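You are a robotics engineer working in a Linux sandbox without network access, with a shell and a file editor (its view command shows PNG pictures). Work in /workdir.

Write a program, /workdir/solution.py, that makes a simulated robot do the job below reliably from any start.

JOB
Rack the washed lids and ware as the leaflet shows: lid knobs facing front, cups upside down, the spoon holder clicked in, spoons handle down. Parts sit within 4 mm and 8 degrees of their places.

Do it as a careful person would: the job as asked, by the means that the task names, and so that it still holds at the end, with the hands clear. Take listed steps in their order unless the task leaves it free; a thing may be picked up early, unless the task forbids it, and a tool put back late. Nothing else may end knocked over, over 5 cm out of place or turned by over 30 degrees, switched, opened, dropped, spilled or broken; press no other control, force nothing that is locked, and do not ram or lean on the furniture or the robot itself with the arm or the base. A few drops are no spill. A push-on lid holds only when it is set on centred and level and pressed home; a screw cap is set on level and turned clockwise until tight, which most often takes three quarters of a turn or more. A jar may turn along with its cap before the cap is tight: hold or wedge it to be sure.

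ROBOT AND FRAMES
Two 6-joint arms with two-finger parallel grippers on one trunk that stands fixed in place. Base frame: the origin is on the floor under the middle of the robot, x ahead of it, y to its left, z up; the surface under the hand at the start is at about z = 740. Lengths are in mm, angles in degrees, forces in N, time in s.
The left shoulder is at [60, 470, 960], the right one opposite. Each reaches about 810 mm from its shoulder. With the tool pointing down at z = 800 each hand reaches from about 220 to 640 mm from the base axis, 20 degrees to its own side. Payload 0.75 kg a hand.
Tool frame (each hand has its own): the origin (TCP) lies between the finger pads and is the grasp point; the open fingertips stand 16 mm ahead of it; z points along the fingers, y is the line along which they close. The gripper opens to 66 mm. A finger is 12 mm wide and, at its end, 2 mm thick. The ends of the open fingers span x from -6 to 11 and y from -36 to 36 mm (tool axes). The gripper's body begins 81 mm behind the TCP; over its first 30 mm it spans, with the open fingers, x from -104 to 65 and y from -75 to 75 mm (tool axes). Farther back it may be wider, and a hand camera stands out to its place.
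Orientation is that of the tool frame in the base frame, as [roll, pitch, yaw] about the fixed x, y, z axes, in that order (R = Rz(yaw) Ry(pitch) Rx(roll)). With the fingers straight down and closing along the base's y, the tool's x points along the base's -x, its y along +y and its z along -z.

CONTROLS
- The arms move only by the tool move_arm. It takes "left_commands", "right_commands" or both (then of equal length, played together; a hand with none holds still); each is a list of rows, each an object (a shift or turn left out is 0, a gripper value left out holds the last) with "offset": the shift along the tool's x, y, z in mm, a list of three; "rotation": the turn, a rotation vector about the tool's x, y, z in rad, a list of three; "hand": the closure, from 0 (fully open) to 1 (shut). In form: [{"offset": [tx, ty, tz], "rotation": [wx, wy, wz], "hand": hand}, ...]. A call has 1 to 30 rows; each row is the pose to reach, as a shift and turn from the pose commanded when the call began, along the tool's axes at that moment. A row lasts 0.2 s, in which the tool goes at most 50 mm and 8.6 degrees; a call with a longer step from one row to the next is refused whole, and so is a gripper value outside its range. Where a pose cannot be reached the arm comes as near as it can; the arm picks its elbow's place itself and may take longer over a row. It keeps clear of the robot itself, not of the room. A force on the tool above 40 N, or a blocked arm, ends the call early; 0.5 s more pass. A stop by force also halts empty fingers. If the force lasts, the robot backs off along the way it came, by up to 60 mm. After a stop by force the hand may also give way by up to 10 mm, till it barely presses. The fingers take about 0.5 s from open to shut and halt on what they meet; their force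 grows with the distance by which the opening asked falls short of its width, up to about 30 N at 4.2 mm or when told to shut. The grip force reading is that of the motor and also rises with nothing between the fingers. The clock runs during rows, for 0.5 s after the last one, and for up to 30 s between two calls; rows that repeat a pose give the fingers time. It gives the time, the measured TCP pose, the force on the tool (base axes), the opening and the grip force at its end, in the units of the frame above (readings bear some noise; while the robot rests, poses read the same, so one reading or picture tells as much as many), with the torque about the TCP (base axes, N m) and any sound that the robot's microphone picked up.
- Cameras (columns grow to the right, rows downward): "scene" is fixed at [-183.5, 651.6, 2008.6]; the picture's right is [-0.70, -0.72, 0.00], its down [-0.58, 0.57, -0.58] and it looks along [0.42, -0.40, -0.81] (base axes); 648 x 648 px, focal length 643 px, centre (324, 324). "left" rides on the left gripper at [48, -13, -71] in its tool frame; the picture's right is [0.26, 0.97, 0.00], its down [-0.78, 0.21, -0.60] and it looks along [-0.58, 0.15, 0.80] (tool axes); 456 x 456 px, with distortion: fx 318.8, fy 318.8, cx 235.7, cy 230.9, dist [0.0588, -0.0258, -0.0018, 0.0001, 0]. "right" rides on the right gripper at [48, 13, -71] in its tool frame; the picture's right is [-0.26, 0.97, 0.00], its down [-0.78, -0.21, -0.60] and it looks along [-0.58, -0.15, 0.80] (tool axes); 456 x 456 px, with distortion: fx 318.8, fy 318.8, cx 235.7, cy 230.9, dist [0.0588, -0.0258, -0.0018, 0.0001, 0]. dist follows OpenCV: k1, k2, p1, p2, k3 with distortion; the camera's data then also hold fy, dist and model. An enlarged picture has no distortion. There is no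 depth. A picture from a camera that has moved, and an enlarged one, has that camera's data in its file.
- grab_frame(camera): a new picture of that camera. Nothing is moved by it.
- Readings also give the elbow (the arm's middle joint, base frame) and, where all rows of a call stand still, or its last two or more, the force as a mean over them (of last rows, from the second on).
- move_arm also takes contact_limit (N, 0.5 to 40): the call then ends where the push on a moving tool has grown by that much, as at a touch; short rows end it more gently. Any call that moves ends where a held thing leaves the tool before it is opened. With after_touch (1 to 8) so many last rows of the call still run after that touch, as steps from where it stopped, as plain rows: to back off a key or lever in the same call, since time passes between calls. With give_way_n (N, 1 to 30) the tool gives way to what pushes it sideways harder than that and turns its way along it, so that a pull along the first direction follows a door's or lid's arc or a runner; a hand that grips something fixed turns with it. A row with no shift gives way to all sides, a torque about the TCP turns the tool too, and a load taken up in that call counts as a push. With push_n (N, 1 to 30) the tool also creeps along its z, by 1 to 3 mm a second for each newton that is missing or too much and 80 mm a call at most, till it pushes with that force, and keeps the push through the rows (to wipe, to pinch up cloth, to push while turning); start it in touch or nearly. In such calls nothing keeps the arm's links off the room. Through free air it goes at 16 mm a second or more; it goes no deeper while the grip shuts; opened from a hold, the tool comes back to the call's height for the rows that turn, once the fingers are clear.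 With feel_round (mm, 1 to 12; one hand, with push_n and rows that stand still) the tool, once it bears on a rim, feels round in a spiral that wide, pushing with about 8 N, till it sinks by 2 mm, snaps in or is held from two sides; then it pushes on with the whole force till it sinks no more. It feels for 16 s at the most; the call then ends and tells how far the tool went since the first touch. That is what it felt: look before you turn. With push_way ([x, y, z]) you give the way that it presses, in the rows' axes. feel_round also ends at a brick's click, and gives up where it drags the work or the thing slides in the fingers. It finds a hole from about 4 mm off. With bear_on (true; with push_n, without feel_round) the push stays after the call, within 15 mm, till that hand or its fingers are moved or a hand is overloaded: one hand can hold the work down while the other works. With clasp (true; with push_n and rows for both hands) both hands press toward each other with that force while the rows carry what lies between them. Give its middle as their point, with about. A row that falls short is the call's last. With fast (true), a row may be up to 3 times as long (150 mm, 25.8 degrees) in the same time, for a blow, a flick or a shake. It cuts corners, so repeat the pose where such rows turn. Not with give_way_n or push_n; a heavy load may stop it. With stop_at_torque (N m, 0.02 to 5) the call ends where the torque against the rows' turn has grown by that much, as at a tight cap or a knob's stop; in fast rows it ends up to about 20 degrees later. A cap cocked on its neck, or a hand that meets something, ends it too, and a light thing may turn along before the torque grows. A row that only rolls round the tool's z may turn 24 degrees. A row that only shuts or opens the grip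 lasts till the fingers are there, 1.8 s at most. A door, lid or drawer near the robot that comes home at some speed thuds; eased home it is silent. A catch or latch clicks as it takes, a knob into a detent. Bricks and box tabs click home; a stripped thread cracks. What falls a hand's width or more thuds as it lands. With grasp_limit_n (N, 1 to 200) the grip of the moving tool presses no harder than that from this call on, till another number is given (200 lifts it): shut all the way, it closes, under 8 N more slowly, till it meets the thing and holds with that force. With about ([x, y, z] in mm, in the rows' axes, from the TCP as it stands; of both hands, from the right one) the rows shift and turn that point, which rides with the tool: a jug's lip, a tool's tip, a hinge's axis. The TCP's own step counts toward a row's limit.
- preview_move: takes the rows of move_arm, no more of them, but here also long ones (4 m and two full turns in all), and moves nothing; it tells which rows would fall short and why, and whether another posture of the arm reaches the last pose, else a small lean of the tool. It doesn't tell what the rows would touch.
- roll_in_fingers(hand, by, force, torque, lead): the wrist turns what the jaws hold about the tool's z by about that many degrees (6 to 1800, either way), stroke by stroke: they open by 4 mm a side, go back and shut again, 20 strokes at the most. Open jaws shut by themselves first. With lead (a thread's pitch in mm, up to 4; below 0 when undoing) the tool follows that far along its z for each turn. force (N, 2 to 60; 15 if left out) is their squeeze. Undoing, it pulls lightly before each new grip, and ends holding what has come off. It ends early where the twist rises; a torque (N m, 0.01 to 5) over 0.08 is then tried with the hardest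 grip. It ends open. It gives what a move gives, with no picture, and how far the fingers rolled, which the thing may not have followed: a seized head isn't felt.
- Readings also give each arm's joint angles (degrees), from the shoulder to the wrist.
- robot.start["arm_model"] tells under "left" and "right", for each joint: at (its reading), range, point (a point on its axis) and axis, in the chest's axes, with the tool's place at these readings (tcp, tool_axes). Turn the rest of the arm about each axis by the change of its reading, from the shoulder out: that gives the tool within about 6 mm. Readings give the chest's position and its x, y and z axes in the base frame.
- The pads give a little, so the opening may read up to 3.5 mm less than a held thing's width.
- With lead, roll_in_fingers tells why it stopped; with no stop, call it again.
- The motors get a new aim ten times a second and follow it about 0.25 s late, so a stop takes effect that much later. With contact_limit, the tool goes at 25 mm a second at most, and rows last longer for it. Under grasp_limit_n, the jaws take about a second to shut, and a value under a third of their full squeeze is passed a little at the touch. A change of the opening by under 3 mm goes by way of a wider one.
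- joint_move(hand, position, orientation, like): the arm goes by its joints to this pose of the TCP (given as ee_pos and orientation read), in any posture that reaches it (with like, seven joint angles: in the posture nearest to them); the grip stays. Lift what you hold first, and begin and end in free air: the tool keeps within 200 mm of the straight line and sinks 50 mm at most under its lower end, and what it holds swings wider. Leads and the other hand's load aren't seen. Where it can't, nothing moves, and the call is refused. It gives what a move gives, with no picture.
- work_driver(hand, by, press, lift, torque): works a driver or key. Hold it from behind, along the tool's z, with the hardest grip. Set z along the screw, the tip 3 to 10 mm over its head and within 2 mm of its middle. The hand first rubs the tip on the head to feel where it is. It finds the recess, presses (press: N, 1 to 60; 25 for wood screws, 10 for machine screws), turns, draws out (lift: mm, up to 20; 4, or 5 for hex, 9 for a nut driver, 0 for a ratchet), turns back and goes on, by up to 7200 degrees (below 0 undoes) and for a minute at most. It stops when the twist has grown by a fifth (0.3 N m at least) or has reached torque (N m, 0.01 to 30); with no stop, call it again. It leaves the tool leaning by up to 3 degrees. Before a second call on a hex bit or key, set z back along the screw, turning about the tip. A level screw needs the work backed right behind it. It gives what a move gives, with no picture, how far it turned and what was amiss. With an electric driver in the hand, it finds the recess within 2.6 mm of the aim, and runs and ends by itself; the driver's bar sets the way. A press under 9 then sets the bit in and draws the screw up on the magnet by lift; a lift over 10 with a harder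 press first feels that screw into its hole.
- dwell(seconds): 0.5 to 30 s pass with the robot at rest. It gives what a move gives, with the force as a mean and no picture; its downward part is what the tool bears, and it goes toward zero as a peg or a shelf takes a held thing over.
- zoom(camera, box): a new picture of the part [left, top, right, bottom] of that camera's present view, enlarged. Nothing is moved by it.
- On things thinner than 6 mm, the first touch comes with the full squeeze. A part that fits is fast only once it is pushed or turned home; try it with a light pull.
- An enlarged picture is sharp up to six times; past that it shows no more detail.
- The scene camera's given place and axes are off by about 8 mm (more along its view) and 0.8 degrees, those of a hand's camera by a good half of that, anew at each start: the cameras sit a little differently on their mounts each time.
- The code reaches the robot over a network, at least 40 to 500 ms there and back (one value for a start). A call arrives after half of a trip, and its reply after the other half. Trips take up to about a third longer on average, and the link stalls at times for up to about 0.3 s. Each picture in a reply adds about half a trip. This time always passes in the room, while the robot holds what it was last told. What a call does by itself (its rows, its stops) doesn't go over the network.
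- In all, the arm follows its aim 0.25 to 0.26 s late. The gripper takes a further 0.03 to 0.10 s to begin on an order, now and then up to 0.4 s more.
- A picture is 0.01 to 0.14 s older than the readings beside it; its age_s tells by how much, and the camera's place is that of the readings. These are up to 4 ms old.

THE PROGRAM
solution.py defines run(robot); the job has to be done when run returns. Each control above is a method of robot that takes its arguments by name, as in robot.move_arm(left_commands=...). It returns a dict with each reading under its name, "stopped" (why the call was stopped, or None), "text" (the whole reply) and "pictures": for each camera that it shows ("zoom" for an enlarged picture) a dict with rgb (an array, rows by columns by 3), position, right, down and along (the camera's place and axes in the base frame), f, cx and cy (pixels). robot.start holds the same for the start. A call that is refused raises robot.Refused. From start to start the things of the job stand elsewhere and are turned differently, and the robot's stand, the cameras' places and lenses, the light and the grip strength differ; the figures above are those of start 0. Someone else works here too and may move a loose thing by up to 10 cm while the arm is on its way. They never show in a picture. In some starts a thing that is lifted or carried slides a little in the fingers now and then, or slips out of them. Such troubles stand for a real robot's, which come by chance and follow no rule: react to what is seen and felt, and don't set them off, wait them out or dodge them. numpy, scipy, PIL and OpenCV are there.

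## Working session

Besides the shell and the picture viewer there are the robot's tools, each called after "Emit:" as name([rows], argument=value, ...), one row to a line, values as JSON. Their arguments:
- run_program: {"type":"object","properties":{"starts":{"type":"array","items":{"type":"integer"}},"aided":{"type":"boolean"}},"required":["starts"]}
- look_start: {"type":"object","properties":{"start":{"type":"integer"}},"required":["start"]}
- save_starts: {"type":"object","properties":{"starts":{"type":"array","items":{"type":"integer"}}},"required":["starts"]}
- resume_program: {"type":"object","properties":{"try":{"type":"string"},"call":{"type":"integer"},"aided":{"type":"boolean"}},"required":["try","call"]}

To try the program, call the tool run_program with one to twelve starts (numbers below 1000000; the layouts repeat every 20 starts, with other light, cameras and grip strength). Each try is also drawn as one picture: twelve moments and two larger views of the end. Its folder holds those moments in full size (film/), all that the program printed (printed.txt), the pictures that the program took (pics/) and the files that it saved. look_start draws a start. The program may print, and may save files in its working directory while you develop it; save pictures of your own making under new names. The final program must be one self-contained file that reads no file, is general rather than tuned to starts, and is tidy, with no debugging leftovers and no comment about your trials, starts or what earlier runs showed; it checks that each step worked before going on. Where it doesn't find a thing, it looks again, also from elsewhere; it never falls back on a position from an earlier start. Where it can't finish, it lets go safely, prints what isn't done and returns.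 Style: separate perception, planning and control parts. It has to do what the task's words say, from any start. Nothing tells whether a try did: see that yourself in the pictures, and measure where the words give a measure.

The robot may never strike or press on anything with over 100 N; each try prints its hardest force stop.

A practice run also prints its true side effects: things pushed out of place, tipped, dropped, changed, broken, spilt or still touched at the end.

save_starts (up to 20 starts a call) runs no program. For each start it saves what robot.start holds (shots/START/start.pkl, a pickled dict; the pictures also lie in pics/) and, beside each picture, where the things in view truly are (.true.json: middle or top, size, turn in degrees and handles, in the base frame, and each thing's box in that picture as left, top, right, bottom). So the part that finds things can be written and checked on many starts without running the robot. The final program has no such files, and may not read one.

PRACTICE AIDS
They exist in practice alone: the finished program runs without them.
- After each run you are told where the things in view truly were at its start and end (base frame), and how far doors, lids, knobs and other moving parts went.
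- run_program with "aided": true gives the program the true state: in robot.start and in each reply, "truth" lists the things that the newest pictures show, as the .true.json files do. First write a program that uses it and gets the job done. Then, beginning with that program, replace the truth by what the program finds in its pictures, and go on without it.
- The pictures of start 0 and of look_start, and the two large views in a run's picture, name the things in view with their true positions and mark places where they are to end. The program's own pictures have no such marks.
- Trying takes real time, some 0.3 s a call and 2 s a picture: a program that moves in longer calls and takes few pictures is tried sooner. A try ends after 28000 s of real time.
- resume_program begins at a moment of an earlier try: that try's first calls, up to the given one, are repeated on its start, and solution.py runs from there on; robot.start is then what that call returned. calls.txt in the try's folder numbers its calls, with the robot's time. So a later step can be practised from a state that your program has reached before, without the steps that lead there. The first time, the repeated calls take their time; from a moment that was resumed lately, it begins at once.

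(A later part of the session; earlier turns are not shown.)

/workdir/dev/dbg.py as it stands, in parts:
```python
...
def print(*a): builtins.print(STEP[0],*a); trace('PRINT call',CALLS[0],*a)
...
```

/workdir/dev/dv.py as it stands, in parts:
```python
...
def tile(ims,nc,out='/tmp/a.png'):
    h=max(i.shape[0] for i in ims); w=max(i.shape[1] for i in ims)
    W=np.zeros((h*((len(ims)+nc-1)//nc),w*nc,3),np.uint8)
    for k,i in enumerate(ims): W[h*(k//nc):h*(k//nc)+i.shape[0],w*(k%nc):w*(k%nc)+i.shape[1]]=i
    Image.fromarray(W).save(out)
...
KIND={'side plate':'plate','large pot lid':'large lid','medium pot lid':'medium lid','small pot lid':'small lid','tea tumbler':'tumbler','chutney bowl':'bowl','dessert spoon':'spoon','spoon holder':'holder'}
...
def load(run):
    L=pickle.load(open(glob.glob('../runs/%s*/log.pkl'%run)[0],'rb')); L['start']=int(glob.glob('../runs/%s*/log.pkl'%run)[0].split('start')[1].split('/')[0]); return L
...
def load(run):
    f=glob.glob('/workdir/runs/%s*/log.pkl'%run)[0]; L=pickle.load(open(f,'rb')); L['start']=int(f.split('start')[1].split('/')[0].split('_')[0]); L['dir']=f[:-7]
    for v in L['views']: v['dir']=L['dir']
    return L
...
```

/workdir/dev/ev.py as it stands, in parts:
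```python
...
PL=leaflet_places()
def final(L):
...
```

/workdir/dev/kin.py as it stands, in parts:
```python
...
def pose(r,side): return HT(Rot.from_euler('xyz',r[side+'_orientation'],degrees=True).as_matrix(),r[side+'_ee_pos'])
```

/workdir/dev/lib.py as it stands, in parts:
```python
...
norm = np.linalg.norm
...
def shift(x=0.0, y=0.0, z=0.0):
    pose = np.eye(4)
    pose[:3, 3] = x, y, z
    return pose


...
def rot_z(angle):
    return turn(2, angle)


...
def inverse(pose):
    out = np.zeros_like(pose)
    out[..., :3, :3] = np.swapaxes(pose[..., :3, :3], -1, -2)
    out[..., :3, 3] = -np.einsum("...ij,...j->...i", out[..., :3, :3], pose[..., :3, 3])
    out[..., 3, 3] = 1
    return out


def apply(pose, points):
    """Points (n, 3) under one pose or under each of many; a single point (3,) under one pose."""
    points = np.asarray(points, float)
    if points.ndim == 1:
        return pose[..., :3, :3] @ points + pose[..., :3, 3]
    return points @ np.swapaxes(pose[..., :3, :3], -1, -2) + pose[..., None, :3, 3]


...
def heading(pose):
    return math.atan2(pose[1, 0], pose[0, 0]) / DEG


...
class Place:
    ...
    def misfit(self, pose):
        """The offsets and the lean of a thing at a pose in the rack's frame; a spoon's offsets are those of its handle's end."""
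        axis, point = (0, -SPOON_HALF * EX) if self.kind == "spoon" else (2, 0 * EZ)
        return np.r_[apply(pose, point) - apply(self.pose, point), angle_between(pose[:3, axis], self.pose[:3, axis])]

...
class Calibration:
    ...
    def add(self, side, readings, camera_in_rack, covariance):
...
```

```bash
cd /workdir/dev; cat > ev2.py <<'E'
from ev import *
def series(L):
    r=[t for c,tr in L['truth'] for t in tr if t['name']=='draining rack'][-1]; R=shift(r['centre'][0],r['centre'][1],0)@rot_z(heading(L['rack']))
    tm={}; now=0
    for c,n,k,rep in L['moves']: now=rep.get('time',now); tm[c]=now
    S={}
    for c,tr in L['truth']:
        for t in tr:
            if t['name'] not in KIND: continue
            p=apply(inverse(R),np.array(t['centre'])-[0,0,740])
            for i,pl in enumerate(PL):
                if pl.kind==KIND[t['name']] and norm((p-pl.pose[:3,3])[:2])<(17 if pl.kind=='spoon' else 45 if i<4 else 25) and 25<p[2]<pl.pose[2,3]+(5 if i<9 else 50): S.setdefault(i,[]).append((tm[c],p-pl.pose[:3,3],t['tilt'],(t['yaw']-heading(R)+180)%360-180,c))
    return S
if __name__=='__main__':
  for run in sys.argv[2:]:
    L=load(run); S=series(L)
    for i in eval(sys.argv[1]):
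        s=''; last=None; t0=S[i][0][0]
        for t,p,tilt,yaw,c in S[i]:
            if last is None or abs(tilt-last[0])>=(2 if i>4 else 1) or (i>4 and abs(yaw-last[1])>6): s+=' %.0fs:%d'%(t-t0,tilt-90)+('(%.0f,%.0f y%.0f)'%(p[0],p[1],yaw) if i>4 else ''); last=(tilt,yaw)
        print(L['start'],i,s[:230])
E
python3 ev2.py "[0,1,2,3]" 029_start101 029_start102 029_start103 029_start104; python3 ev2.py "[5,6,7,8]" 029_start100 029_start101 029_start102 029_start104 029_start108 029_start111
```

```text
101 0  0s:-6
101 1  0s:10
101 2  0s:12
101 3  0s:15
102 0  0s:-6
102 1  0s:10
102 2  0s:12
102 3  0s:15
103 0  0s:0 313s:-1
103 1  0s:10
103 2  0s:12
103 3  0s:15
104 0  0s:-6
104 1  0s:10
104 2  0s:12
104 3  0s:15
100 5  0s:-7(11,2 y13) 403s:-10(11,2 y11) 798s:-8(9,2 y13) 822s:-10(12,2 y10)
100 6  0s:-13(12,1 y1) 311s:-11(10,1 y1) 344s:-13(12,1 y2) 738s:-11(9,1 y2) 763s:-13(12,1 y2)
100 7  0s:-13(12,0 y-4) 43s:-3(6,0 y-4) 60s:-13(12,0 y-3) 454s:-11(9,0 y-3) 479s:-13(12,0 y-3)
100 8  0s:-13(12,0 y4)
101 5  0s:-4(6,-3 y-26) 8s:-13(12,0 y-0) 266s:-11(11,0 y-0) 405s:-13(13,0 y-0)
101 6  0s:-13(12,2 y10) 45s:-5(5,1 y16) 52s:-12(11,2 y15) 104s:-7(9,2 y20) 168s:-9(12,2 y16)
101 7  0s:-9(11,1 y-1)
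101 8  0s:-6(10,1 y2)
102 5  0s:-3(8,5 y30) 18s:-6(10,8 y44)
102 6  0s:-12(12,6 y14) 58s:-7(11,6 y20)
102 7  0s:-5(11,5 y18)
102 8  0s:-7(12,5 y13)
104 5  0s:-3(8,-0 y-41) 63s:-4(9,4 y0)
104 6  0s:-11(12,4 y7)
104 7  0s:-12(12,2 y-1) 57s:-5(10,3 y-8)
104 8  0s:-11(11,3 y2)
108 5  0s:-3(8,-1 y-42)
108 6  0s:-11(10,3 y0) 54s:-12(10,3 y8)
108 7  0s:-12(10,2 y3)
108 8  0s:-12(10,2 y2) 54s:-11(9,1 y-7) 107s:-4(8,1 y-1)
111 5  0s:-4(8,2 y5) 550s:-2(8,3 y10) 576s:-4(11,3 y5) 603s:-1(7,4 y20) 618s:-3(9,3 y9) 626s:-5(11,3 y6) 714s:-3(9,3 y9) 729s:-5(11,3 y6)
111 6  0s:-12(12,3 y-2) 51s:-13(13,3 y5) 188s:-11(10,2 y2) 215s:-13(13,2 y1) 242s:-10(9,1 y2) 257s:-12(11,1 y2)
111 7  0s:-13(13,1 y-4) 56s:-13(13,2 y9) 105s:-7(11,0 y3)
111 8  0s:-13(13,1 y-4) 49s:-5(11,1 y4) 98s:-13(13,0 y1)
```

```bash
cd /workdir/dev; grep -h RESULT ../runs/029_start10[0148]/trace.txt | grep -E "tube" | cut -c1-100; awk '/^STEP 8/,/^STEP 9/' ../runs/029_start108/trace.txt | cut -c1-210 | head -60
```

```text
  RESULT 5 tube 1 OK [ 0.9 -1.2  1.1  6.5] yaw 7
  RESULT 6 tube 2 FAIL [ 113.9 -335.1  -14.2   90.8] yaw -2
  RESULT 7 tube 3 FAIL [ -89.8 -164.2  -11.3   89.8] yaw 88
  RESULT 8 tube 4 OK [-3.9 -0.   0.5 11.7] yaw 4
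  RESULT 6 tube 2 FAIL [ 114.  -336.2  -14.6   90.9] yaw -2
  RESULT 7 tube 3 FAIL [ -92.  -242.   -11.    90.5] yaw -92
  RESULT 5 tube 1 FAIL [ 115.6 -189.6  -13.2   91.7] yaw -178
  RESULT 6 tube 2 OK [ 0.8 -2.1  0.3  5.9] yaw 3
  RESULT 7 tube 3 OK [-0.1  0.2  0.3  7.3] yaw 1
  RESULT 8 tube 4 OK [ 1.9 -0.7  0.2  5.3] yaw 1
  RESULT 5 tube 1 FAIL [ 116.6 -198.8  -14.4   91.4] yaw -178
  RESULT 5 tube 1 OK [ 3.9 -0.4 -0.8  2.5] yaw 6
  RESULT 6 tube 2 FAIL [ 131.5 -165.4  -15.8   89.6] yaw -180
  RESULT 7 tube 3 OK [1.4 0.7 0.9 4. ] yaw -0
  RESULT 8 tube 4 OK [-4.7 -0.4  0.2 10.3] yaw 1
  RESULT 6 tube 2 FAIL [ 129.8 -171.   -15.5   87.4] yaw -179
  RESULT 5 tube 1 OK [1.8 1.9 1.2 4.4] yaw 5
  RESULT 6 tube 2 OK [-2.7 -0.9 -0.4  9.4] yaw 3
  RESULT 7 tube 3 OK [-4.3 -0.2  0.1 10.2] yaw 3
  RESULT 8 tube 4 OK [ 5.8  0.6 -0.4  1.6] yaw -0
STEP 8 spoon call 620 t 1201 cpu 601
  fit#138 c625 fit_unmoved spoon [201, 200] sup 0.94 {0: 90, 1: 97} seen 2.0 tw [-0.1  0.1  0.2  0.  -0.1 -0.2]
  fit#139 c628 fit_unmoved spoon [202, 201, 200] sup 0.94 {0: 98, 1: 87, 2: 97} seen 2.7 tw [ 0.4  0.1 -0.   0.  -0.1 -0. ]
  settle [ 1.2 -1.   4.7] -> [-0.7 -0.1 -0. ] 3 calls
  shut c634 right: width 7.3 force 21.2 az 89 el 70 [11. 42. 87. 25. 50. 83.]
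  fit#140 c636 find_held spoon [203] sup 1.00 {0: 100} seen 0.3 tw [-0.1 -0.1  0.4  0.  -0.8 -0.3]
 > carry right to tube 4 [ 651.7 -141.3   91.2] c636
  fit#141 c642 find_held spoon [204, 205, 206] sup 0.90 {0: 96, 1: 97, 2: 82} seen 1.6 tw [ 1.3  0.1 -0.4  0.6  0.3  0.1]
  settle [-2.4  2.  -1.7] -> [0.2 0.8 1.5] 2 calls
  down c652 62:(0.1 0.8 0.8|4) 54:(0.1 0.8 0.4|3) 46:(-0.6 -0.7 -0.1|4) 39:(-0.3 -0.9 -0.4|5) 31:(1.7 2.1 2.8|4) 23:(-0.2 -0.6 -0.4|4) 15:(-1.1 -1.6 -2.2|4) 7:(0.1 0.1 -0.0|6)
  fit#142 c654 find_held spoon [207, 208] sup 0.88 {0: 73, 1: 93} seen 0.7 tw [ 0.3 -0.1  0.4  0.4 -0.9 -0.1]
  settle [ 1.8  0.4 -0.7] -> [ 0.3  0.2 -1.3] 1 calls
  down c657 4:(-0.7 -0.1 -1.3|4) 0:(0.1 -0.4 -0.5|4)
 > let_go right c657
  fit#143 c663 move_on spoon [209, 210, 211] sup 0.90 {0: 93, 1: 90, 2: 87} seen 1.7 tw [-0.9  1.3 -4.6  3.4  5.7  0.3]
  fit#144 c668 sight spoon [213, 212] sup 0.85 {0: 78, 1: 90} seen 1.2 tw [ 0.4 -0.   0.3 -0.9  0.7 -0.1]
  fit#145 c671 sight spoon [214, 213, 212] sup 0.85 {0: 88, 1: 78, 2: 87} seen 1.7 tw [ 0.  -0.1  0.1 -0.6  0.3  0.2]
  settle [-4.5 -0.2  2.8] -> [ 0.3  0.2 -0.5] 1 calls
  shut c675 right: width 7.6 force 21.3 az 5 el 30 [ 37.  51.  71. -84.  28. 101.]
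  fit#146 c678 find_held spoon [215, 216] sup 0.91 {0: 96, 1: 86} seen 0.7 tw [-1.2 -0.2 -0.9  0.2 -2.  -1. ]
 > carry right to tube 4 [ 651.7 -141.3   91.2] c678
  fit#147 c683 find_held spoon [217, 218, 219] sup 0.86 {0: 89, 1: 89, 2: 82} seen 1.6 tw [ 0.4  0.2 -1.3 -1.5  0.7 -0.3]
  fit#148 c683 find_held spoon [217, 218, 219] sup 0.86 {0: 96, 1: 94, 2: 77} seen 1.6 tw [ 0.3  0.3 -1.5 -1.5  0.7 -0.5]
  settle [-2.2 -0.1 -0.5] -> [ 0.8 -0.5  0.1] 1 calls
  down c692 62:(-0.1 0.5 0.2|4) 54:(-0.0 0.2 0.4|4) 46:(0.1 0.5 -0.2|4) 39:(-0.5 0.2 -0.7|5) 31:(1.3 0.2 1.1|5) 23:(1.7 0.3 2.6|5) 15:(0.5 -0.8 -0.9|5) 7:(-0.3 0.3 0.0|4)
  fit#149 c694 find_held spoon [220, 221] sup 0.88 {0: 100, 1: 84} seen 0.7 tw [-0.1 -0.3  0.6 -0.  -0.3  0. ]
  settle [ 0.7  0.8 -0.5] -> [-0.2  0.4  0.4] 4 calls
  down c700 4:(-0.1 1.3 1.9|4) 0:(0.1 1.1 1.3|5)
 > let_go right c700
  fit#150 c706 move_on spoon [222, 223, 224] sup 0.87 {0: 93, 1: 85, 2: 81} seen 1.7 tw [-2.7 -0.8 -5.   0.   5.5 -1.2]
  fit#151 c711 sight spoon [226, 225] sup 0.88 {0: 89, 1: 87} seen 1.2 tw [ 0.1 -0.   0.6 -0.5  0.9 -0.2]
  fit#152 c714 sight spoon [227, 226, 225] sup 0.90 {0: 88, 1: 89, 2: 90} seen 1.7 tw [ 0.2 -0.2  0.1 -0.3  0.2  0.2]
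  settle [-3.9 -1.7  3.4] -> [-0.2 -0.3 -0.3] 1 calls
  shut c718 right: width 7.6 force 20.9 az 3 el 29 [ 38.  51.  71. -85.  30. 104.]
  fit#153 c721 find_held spoon [228, 229] sup 0.94 {0: 92, 1: 94} seen 0.7 tw [-0.6 -0.2 -0.6 -0.5 -0.4 -1. ]
 > carry right to tube 4 [ 651.7 -141.3   91.2] c721
  fit#154 c726 find_held spoon [230, 231, 232] sup 0.91 {0: 92, 1: 92, 2: 89} seen 1.6 tw [ 0.8  0.2 -0.3 -0.7  0.4  0. ]
  settle [-0.8  1.5 -2. ] -> [ 0.5 -0.4  0.4] 2 calls
  down c736 62:(-0.2 -0.2 1.0|6) 54:(-0.7 -0.4 -1.7|4) 46:(0.2 0.2 0.8|4) 39:(-0.5 0.0 -0.4|4) 31:(-0.3 0.1 -0.7|5) 23:(0.4 0.6 -0.7|5) 15:(-0.1 0.7 0.6|4) 7:(-0.0 -0.5 -0.3|6)
  fit#155 c738 find_held spoon [233, 234] sup 0.90 {0: 85, 1: 91} seen 0.7 tw [ 0.3 -0.  -0.2  0.4  0.6  0.3]
  settle [-0.4  0.7 -0.5] -> [ 0.  -0.2  0. ] 2 calls
  down c742 4:(0.5 -0.1 -0.0|4) 0:(1.0 -0.3 0.5|6)
 > let_go right c742
  fit#156 c748 move_on spoon [235, 236, 237] sup 0.88 {0: 86, 1: 96, 2: 81} seen 1.7 tw [-1.   0.9 -2.   0.2 -1.3 -0. ]
  RESULT 8 tube 4 OK [ 5.8  0.6 -0.4  1.6] yaw -0
STEP 9 tumbler call 748 t 1371 cpu 609
```

```bash
cd /workdir/runs; for d in 001* 002* 003*; do echo $d $(ls $d $d/pics 2>/dev/null | grep -v json | tr '\n' ' ' | cut -c1-400); done; ls /workdir/*.png /workdir/dev/*.png 2>/dev/null
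```

```text
001*
002_start1 002_start1: pics 002_start1/pics: 000_left.png 000_right.png 000_scene.png
003_start0 003_start0: calls.txt film film.png pics printed.txt solution.py 003_start0/pics: 000_left.png 000_right.png 000_scene.png 003_scene.png 004_zoom.png 005_zoom.png 006_zoom.png 007_zoom.png 009_right.png 011_zoom.png 012_zoom.png 013_zoom.png 014_zoom.png 015_zoom.png 016_zoom.png 017_zoom.png 018_zoom.png 019_zoom.png
```

```bash
cd /workdir/dev; python3 - <<'E'
from dv import *
ims=[cv2.resize(np.array(Image.open('../runs/003_start0/pics/%03d_zoom.png'%i).convert('RGB')),(400,400),interpolation=cv2.INTER_AREA) for i in range(11,20)]
tile(ims,3)
E
```

```text
(no output)
```

View /tmp/a.png

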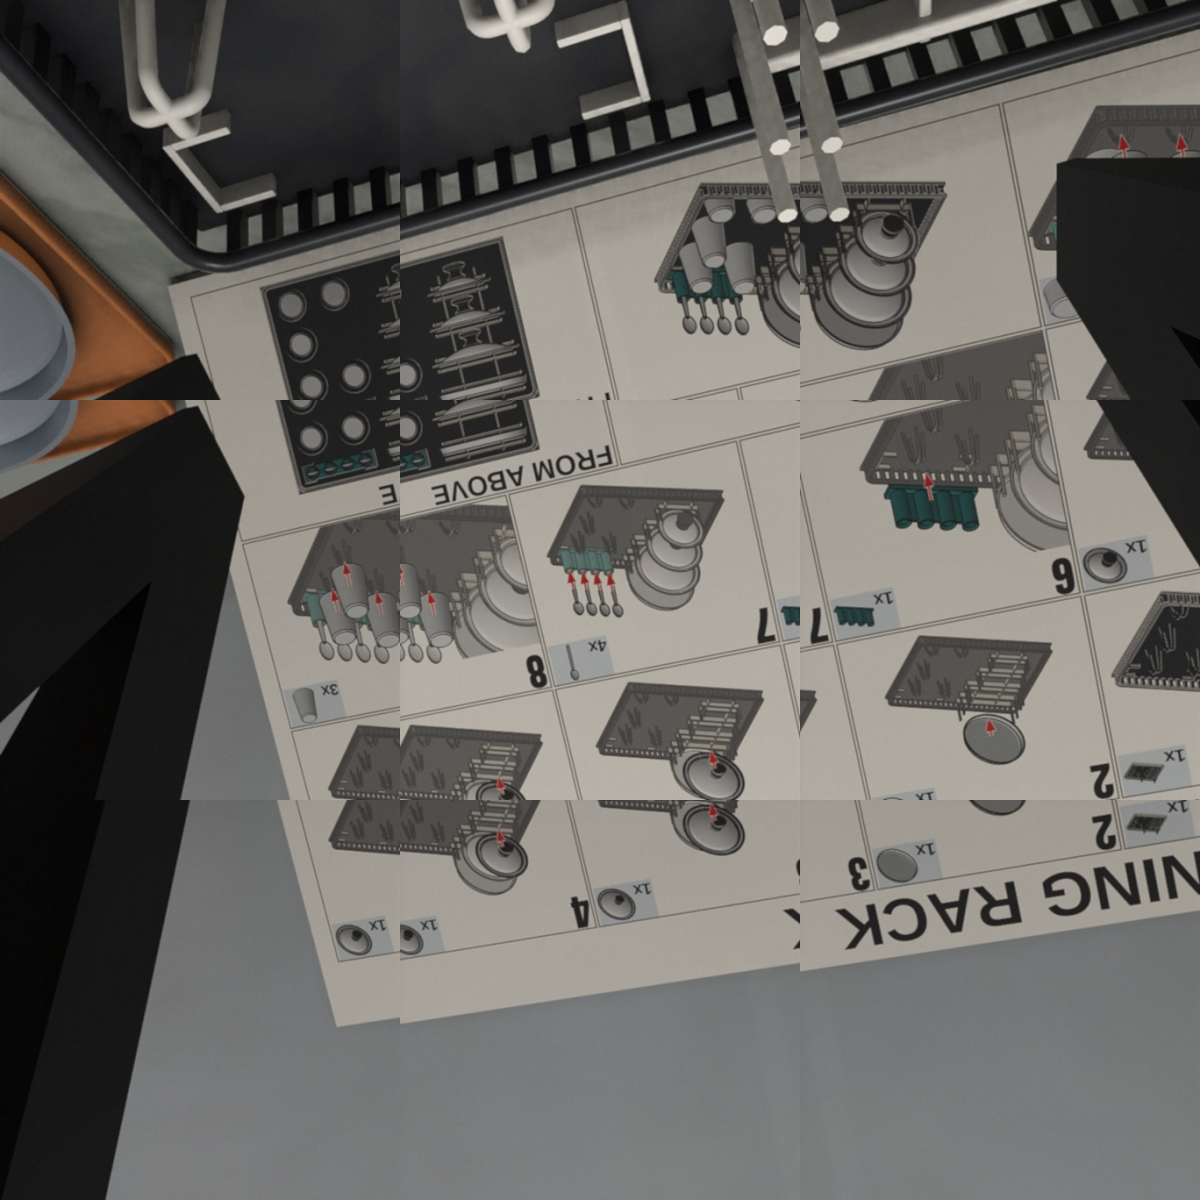

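```bash
cd /workdir/dev; python3 - <<'E'
from dv import *
def L(i): return np.array(Image.open('../runs/003_start0/pics/%03d_zoom.png'%i).convert('RGB'))
n=L(11).shape[0]; print(n); k=n/400
def crop(i,x0,y0,x1,y1): 
    im=L(i)[int(y0*k):int(y1*k),int(x0*k):int(x1*k)][::-1,::-1]; im=(255*(im/255)**.6).astype(np.uint8); return cv2.resize(im,None,fx=4.2/k,fy=4.2/k,interpolation=cv2.INTER_CUBIC)
tile([crop(12,0,225,150,400),crop(14,270,0,400,110),crop(15,0,0,150,110)],3)
E
```

```text
456
```

View /tmp/a.png

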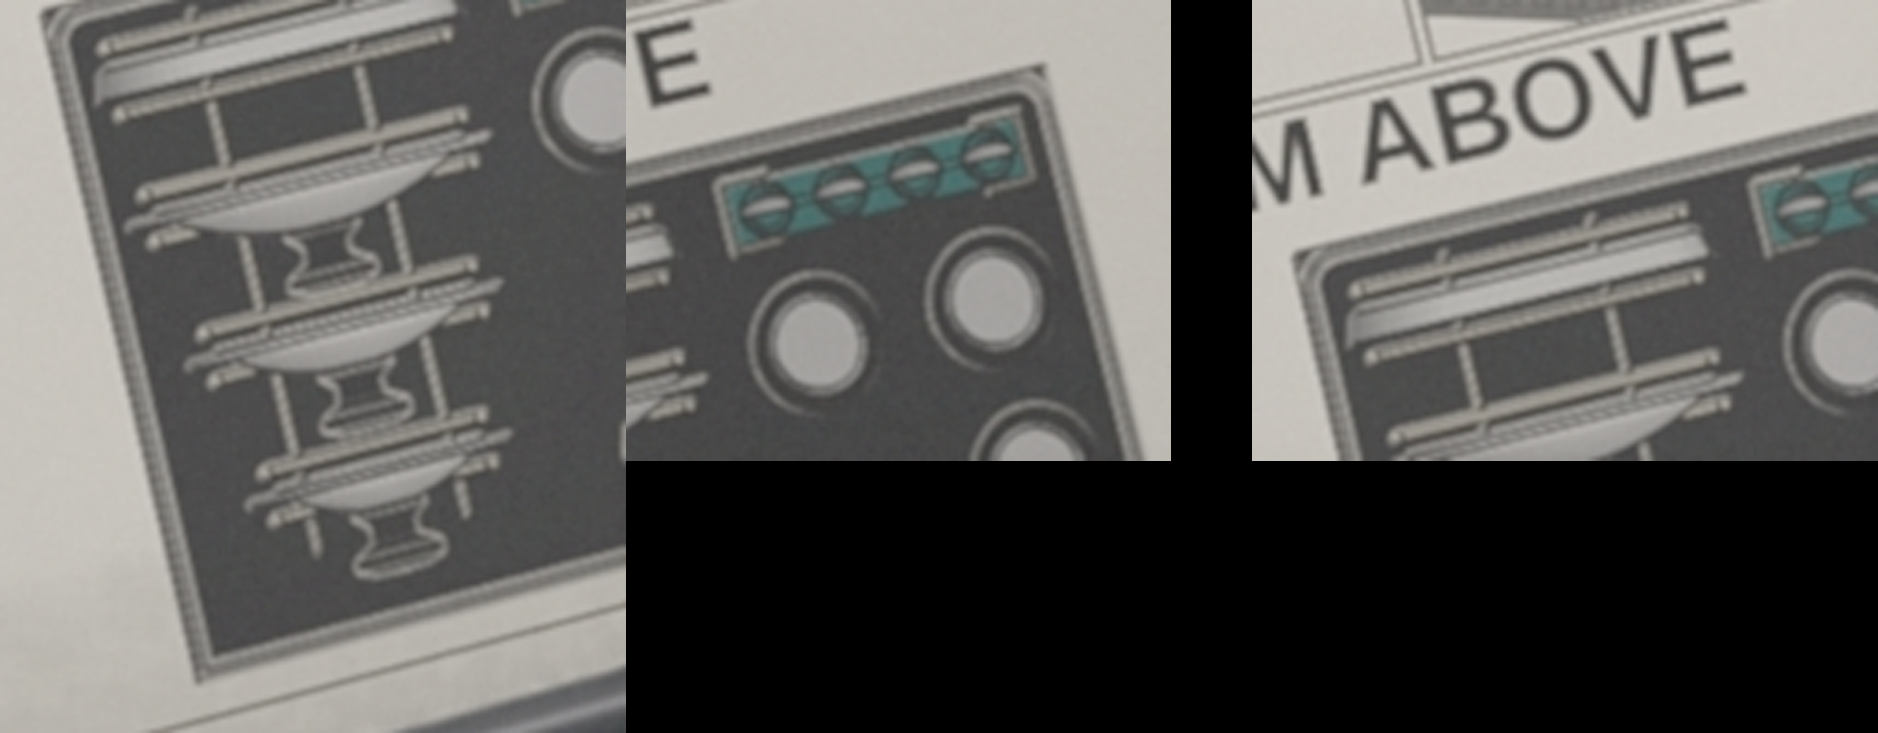

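```bash
cd /workdir/dev; cat p8.py | cut -c1-220; for r in 022 026; do echo == $r; grep -iE "trial|held|rest|after|->" ../runs/${r}_start3/printed.txt | grep -v settle | cut -c1-150 | head -24; done
```

```text
TRIALS=[(0,0,0.3,'fast'),(0,0,-12,'slow'),(0,4,0.0,'slow'),(-2,-3,0.3,'slow'),(1,3,-12,'fast')]
def put(self,side,station):
    arm,thing=self.arms[side],self.arms[side].thing; G=GRIPS[thing.kind]
    place=[p for p in PLACES if p.kind==thing.kind][0]; R=SLOTS_R=LID_SIZES[thing.kind][0]; H=26.5+math.sqrt(R*R-33**2)
    nominal=self.room.rack@shift(z=H-place.pose[2,3])@place.pose
    _,tools=plan_transfer(arm.body,G.only(arm.grip),[Station(nominal,station.rise,station.obstacles)])
    goal=tools[0]@arm.grip
    self.go(side,arm.body.solve(shift(z=station.rise)@tools[0])); thing.pose=arm.tool@arm.grip
    self.check_grip(side,self.watch(side,thing)); tool=goal@inverse(arm.grip)
    points=apply(inverse(tool),lowest_points(apply(goal,thing.shape.balls[:,:3])))
    arm.settle(shift(z=station.rise)@tool,1.0,points,(1,1,.3))
    arm.let_down(tool,np.linspace(station.rise,5,6)[1:],points)
    QUIET[0]=True
    def views(): return [self.cameras.take(side,without=thing),self.cameras.take('scene',thing.points(),25,thing),self.cameras.take(other(side),thing.points(),25,thing)]
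    def say(tag,P):
        Q=inverse(self.room.rack)@P; n=Q[:3,2]; t=-math.asin(n[2]); c=Q[:3,3]+3.5*n
        x=[s for s in SLOTS if abs(s[0]-c[0])<25][0][0]
        print('   %s: centre fwd %.1f side %.1f up %.1f lean %.1f yaw %.1f base fwd %.1f post fwd %.1f'%(tag,x-c[0],c[1]-SLOT_Y,c[2]-H,t/DEG,n[1]/DEG,x-c[0]-t*(H-26.5),x-c[0]-t*15.3),[(t['centre'],t['tilt']) for t in (TR
    for b,lean,h,mode in TRIALS:
        print('TRIAL',b,lean,h,mode)
        self.check_grip(side,views()); self.check_grip(side,views())
        K=self.room.rack@shift(place.pose[0,3]-3.5,SLOT_Y,26.5); M=K@shift(-b)@rot_y(-lean)@inverse(K)
        tool=M@goal@inverse(arm.grip)
        pts=apply(inverse(tool),M[:3,3]+goal[None,:3,3]@M[:3,:3].T)
        arm.settle(shift(z=3)@tool,1.0,pts,(1,1,.3),4); arm.settle(shift(z=max(h,0.3))@tool,.7,pts,(1,1,1),6)
        if h<-2: arm.let_down(tool,[-4,-8,-12,-16,-20],pts,40); arm.ease()
        self.check_grip(side,views()); say('held',thing.pose)
        if mode=='slow': arm.read(arm.robot.move_arm(**{side+'_commands':[{'hand':1-w/66} for w in np.r_[np.linspace(36,42,13),46,50]]}))
        held=arm.tool; thing.held=False; arm.thing=None; arm.set_opening(G.opening)
        def look(tag):
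            f=Fit(thing.shape,thing.pose,[2.5,2.5,3,6,6,1],views(),self.room.near_work([thing]),pivot=thing.pose); thing.pose=f.pose; say(tag+' %.2f'%f.support,f.pose)
        arm.slide(held@shift(z=-BACK_OFF)); look('open')
        _,tools=plan_transfer(arm.body,G,[Station(thing.pose,3,station.obstacles.only(slice(0,1))),Station(nominal,8,station.obstacles)])
        self.go(side,arm.body.solve(tools[0]@shift(z=-BACK_OFF))); self.reach(side,tools[0],1.0); arm.set_opening(0)
        arm.thing=thing; thing.held=True; arm.grip=inverse(tools[0])@thing.pose
        k=np.argmin([norm(to_twist(inverse(thing.pose)@goal@s)[3:]) for s in rot_z(np.arange(360))]); goal=goal@rot_z(k)
        arm.settle(shift(z=5)@goal@inverse(arm.grip),1.5,tries=2)
    dump(); raise SystemExit
Job.put=put
Arm.settle=Arm.settle.__closure__[[type(c.cell_contents).__name__=='function' and c.cell_contents.__name__=='settle' for c in Arm.settle.__closure__].index(True)].cell_contents
== 022
TRIAL 3.3 0 0.3 slow
   held: centre fwd 5.0 side 0.9 up 0.9 lean 2.4 yaw -0.0 base fwd 2.9 post fwd 4.4
TRIAL 3.5 0 0.0 fast
   held: centre fwd 4.0 side 0.7 up 0.2 lean 0.7 yaw -0.3 base fwd 3.4 post fwd 3.8
TRIAL 3.5 -1 0.3 slow
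   held: centre fwd 3.5 side 1.3 up 0.8 lean -0.0 yaw -0.2 base fwd 3.5 post fwd 3.5
TRIAL 4.2 -1.5 -0.5 fast
   held: centre fwd 4.0 side 0.1 up -0.0 lean 0.1 yaw 0.3 base fwd 3.9 post fwd 4.0
TRIAL 3.5 0 -0.5 slow
   held: centre fwd 5.5 side 1.4 up 2.4 lean 1.9 yaw 0.1 base fwd 3.8 post fwd 5.0
TRIAL 0 0 0.3 fast
   held: centre fwd 4.9 side 0.0 up 1.0 lean -0.5 yaw -0.7 base fwd 5.4 post fwd 5.1
== 026
TRIAL 0 0 0.3 fast
   held: centre fwd 0.4 side -0.5 up 0.3 lean -0.0 yaw -0.2 base fwd 0.4 post fwd 0.4 [([419.0, 38.0, 819.0], 90)]
TRIAL 0 0 -12 slow
   held: centre fwd 5.1 side -1.2 up -1.0 lean 12.7 yaw -2.5 base fwd -6.5 post fwd 1.7 [([414.0, 36.0, 814.0], 102)]
TRIAL 0 4 0.0 slow
   held: centre fwd 5.6 side -0.4 up -0.6 lean 3.8 yaw -0.1 base fwd 2.1 post fwd 4.6 [([414.0, 38.0, 817.0], 94)]
TRIAL -2 -3 0.3 slow
   held: centre fwd -4.2 side -0.1 up 0.5 lean -3.2 yaw -1.1 base fwd -1.2 post fwd -3.3 [([423.0, 38.0, 821.0], 87)]
TRIAL 1 3 -12 fast
   held: centre fwd 7.3 side -1.3 up -1.5 lean 15.0 yaw -0.5 base fwd -6.5 post fwd 3.3 [([412.0, 37.0, 812.0], 104)]
```

```bash
cd /workdir/dev; cat > ev3.py <<'E'
from ev import *
import collections
E=collections.defaultdict(list); V=collections.defaultdict(list); SUP=collections.defaultdict(list)
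for d in sorted(glob.glob('/workdir/runs/%s_start*'%sys.argv[1])):
    L=load(d.split('/')[-1]); F=final(L); Ri=inverse(L['rack'])
    for i in [4]+list(range(9,14)):
        E[i].append((F[i][0]-PL[i].pose[:3,3])[:2]); P=[p for k,p,n in L['things'] if n==PL[i].name][0]; V[i].append(PL[i].misfit(Ri@P)[:2])
    # moved things
    first={}; 
    for c,tr in L['truth']:
        if c<150:
            for t in tr:
                if t['name'] in KIND: first.setdefault(t['name'],set()).add(tuple(t['centre'][:2]))
for i in E:
    e,v=np.array(E[i]),np.array(V[i]); print(i,PL[i].name,'true mean',e.mean(0),'sd',e.std(0),'| seen mean',v.mean(0),'sd',v.std(0),'| true-seen sd',(e-v).std(0))
e=np.array([E[i] for i in range(9,14)]); v=np.array([V[i] for i in range(9,14)])
print('per-run mean true-seen',(e-v).mean(0).round(1).tolist())
print('within-run sd',((e-v)-(e-v).mean(0)).std((0,1)))
E
python3 ev3.py 029; grep -h "RESULT \(9\|1[0-3]\)" ../runs/029_start10[89]/trace.txt; awk '/^STEP 13/,/RESULT 13/' ../runs/029_start109/trace.txt | cut -c1-200
```

```text
4 seat true mean [1.2  1.26] sd [0.62 0.82] | seen mean [0.72 0.11] sd [0.31 0.43] | true-seen sd [0.84 0.96]
9 tall peg 1 true mean [1.08 1.1 ] sd [1.02 1.32] | seen mean [ 1.12 -0.16] sd [0.97 1.4 ] | true-seen sd [0.54 0.65]
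10 tall peg 2 true mean [0.36 1.58] sd [1.14 0.82] | seen mean [ 0.35 -0.01] sd [0.96 0.7 ] | true-seen sd [1.03 0.67]
11 tall peg 3 true mean [-0.01  1.92] sd [1.31 0.64] | seen mean [0.18 0.35] sd [0.95 0.8 ] | true-seen sd [0.99 0.42]
12 short peg 1 true mean [1.19 1.84] sd [0.58 1.1 ] | seen mean [1.11 0.45] sd [0.6  0.78] | true-seen sd [0.41 0.86]
13 short peg 2 true mean [0.71 1.66] sd [1.24 1.2 ] | seen mean [0.9  0.58] sd [0.82 0.91] | true-seen sd [0.97 1.09]
per-run mean true-seen [[-0.8, 1.1], [-0.6, 1.6], [1.7, 0.2], [-0.9, 1.4], [0.6, 1.8], [-0.3, 1.3], [-0.1, 2.3], [-0.1, 1.3], [-0.8, 1.5], [0.4, 1.5], [-0.4, 1.2], [0.5, 1.2]]
within-run sd [0.42 0.64]
  RESULT 9 tall peg 1 OK [ 1.   1.3 -0.2  0.2] 
  RESULT 10 tall peg 2 OK [-0.6  1.5 -0.4  0.1] 
  RESULT 11 tall peg 3 OK [-0.2 -0.7 -0.2  0.1] 
  RESULT 12 short peg 1 OK [0.9 2.1 0.1 0.3] 
  RESULT 13 short peg 2 OK [ 0.9 -0.1 -0.1  0.2] 
  RESULT 9 tall peg 1 OK [2.  1.5 0.2 0.2] 
  RESULT 10 tall peg 2 OK [-0.1 -0.3 -0.2  0.1] 
  RESULT 11 tall peg 3 OK [ 0.6 -0.3 -0.   0.1] 
  RESULT 12 short peg 1 OK [ 1.1  0.1 -0.2  0.2] 
  RESULT 13 short peg 2 OK [2.  2.  0.2 0.2] 
STEP 13 bowl call 976 t 2132 cpu 319
  fit#232 c980 fit_unmoved bowl [292, 291] sup 0.90 {0: 80, 1: 98} seen 2.0 tw [ 0.2 -0.6 -0.1  0.  -0.1 -0. ]
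  fit#233 c983 fit_unmoved bowl [293, 292, 291] sup 0.91 {0: 94, 1: 81, 2: 97} seen 3.0 tw [-0.2  0.2 -0.1  0.   0.  -0. ]
  settle [0.1 1.  3.5] -> [ 0.1  0.4 -0.5] 1 calls
  shut c987 right: width 51.5 force 28.4 az -133 el 75 [  8.  37.  93. -10.  61. 147.]
  fit#234 c989 find_held bowl [294] sup 0.93 {0: 92} seen 0.9 tw [-1.2 -0.1 -0.7 -0.1 -0.5 -0. ]
 > carry right to short peg 2 [411.1 -84.8  14. ] c989
  fit#235 c995 find_held bowl [295, 296, 297] sup 0.88 {0: 85, 1: 91, 2: 89} seen 2.2 tw [-0.1 -0.   0.3 -0.   0.2 -0.1]
  settle [ 1.5 -0.3 -1.7] -> [ 0.5 -0.1 -1.6] 2 calls
  down c1002 32:(0.4 0.4 0.8|2) 25:(0.0 0.8 1.7|4) 19:(-0.6 0.8 0.3|5) 12:(-0.4 -0.6 -0.1|3) 6:(0.0 -0.3 -0.1|4)
  fit#236 c1004 find_held bowl [298, 299] sup 0.94 {0: 92, 1: 96} seen 1.6 tw [ 0.2  0.1 -0.4  0.  -0.3 -0. ]
  settle [ 0.2  0.3 -0.2] -> [ 0.2  0.3 -0.2] 0 calls
  down c1006 3:(0.6 -0.1 0.3|4) 0:(1.3 0.8 0.0|4)
 > let_go right c1006
  fit#237 c1012 move_on bowl [300, 301, 302] sup 0.90 {0: 94, 1: 80, 2: 91} seen 2.4 tw [ 1.1 -0.9 -0.2 -0.2  0.1  1.4]
  RESULT 13 short peg 2 OK [2.  2.  0.2 0.2] 
```

```bash
cd /workdir; wc -l dev/src/*.py; ls dev; ls runs | tail -20
```

```text
   214 dev/src/10_geometry.py
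   125 dev/src/20_robot.py
   243 dev/src/30_things.py
   319 dev/src/40_perception.py
   161 dev/src/45_finding.py
   270 dev/src/50_planning.py
   136 dev/src/55_grips.py
   218 dev/src/60_control.py
   548 dev/src/70_job.py
  2234 total
C0.pkl
C15.pkl
C2.pkl
b1.py
base0.py
base1.py
build.sh
cal.pkl
d1.py
d2.py
dbg.py
dbg_old.py
dv.py
e1.py
e2.py
ev.py
ev2.py
ev3.py
f1.py
f2.py
f3.py
g1.py
g2.py
g3.py
k1.pkl
k1.py
k2.py
kin.py
lib.py
logm.py
m1.py
m2.py
mk.py
mont.py
p1.py
p2.py
p3.py
p4.py
p5.py
p6.py
p7.py
p8.py
p9.py
prof.py
rk0.py
rk1.pkl
rk1.py
rk2.pkl
rk2.py
rk3.pkl
rk3.py
s1.py
sf.py
side.py
sim.py
src
src_old5
src_old6
t1.py
vlib.py
x1.py
x2.py
021_start3
022_start3
023_start3
024_start3
025_start3
026_start3
027_start3
028_start3
029_start100
029_start101
029_start102
029_start103
029_start104
029_start105
029_start106
029_start107
029_start108
029_start109
029_start110
029_start111
```

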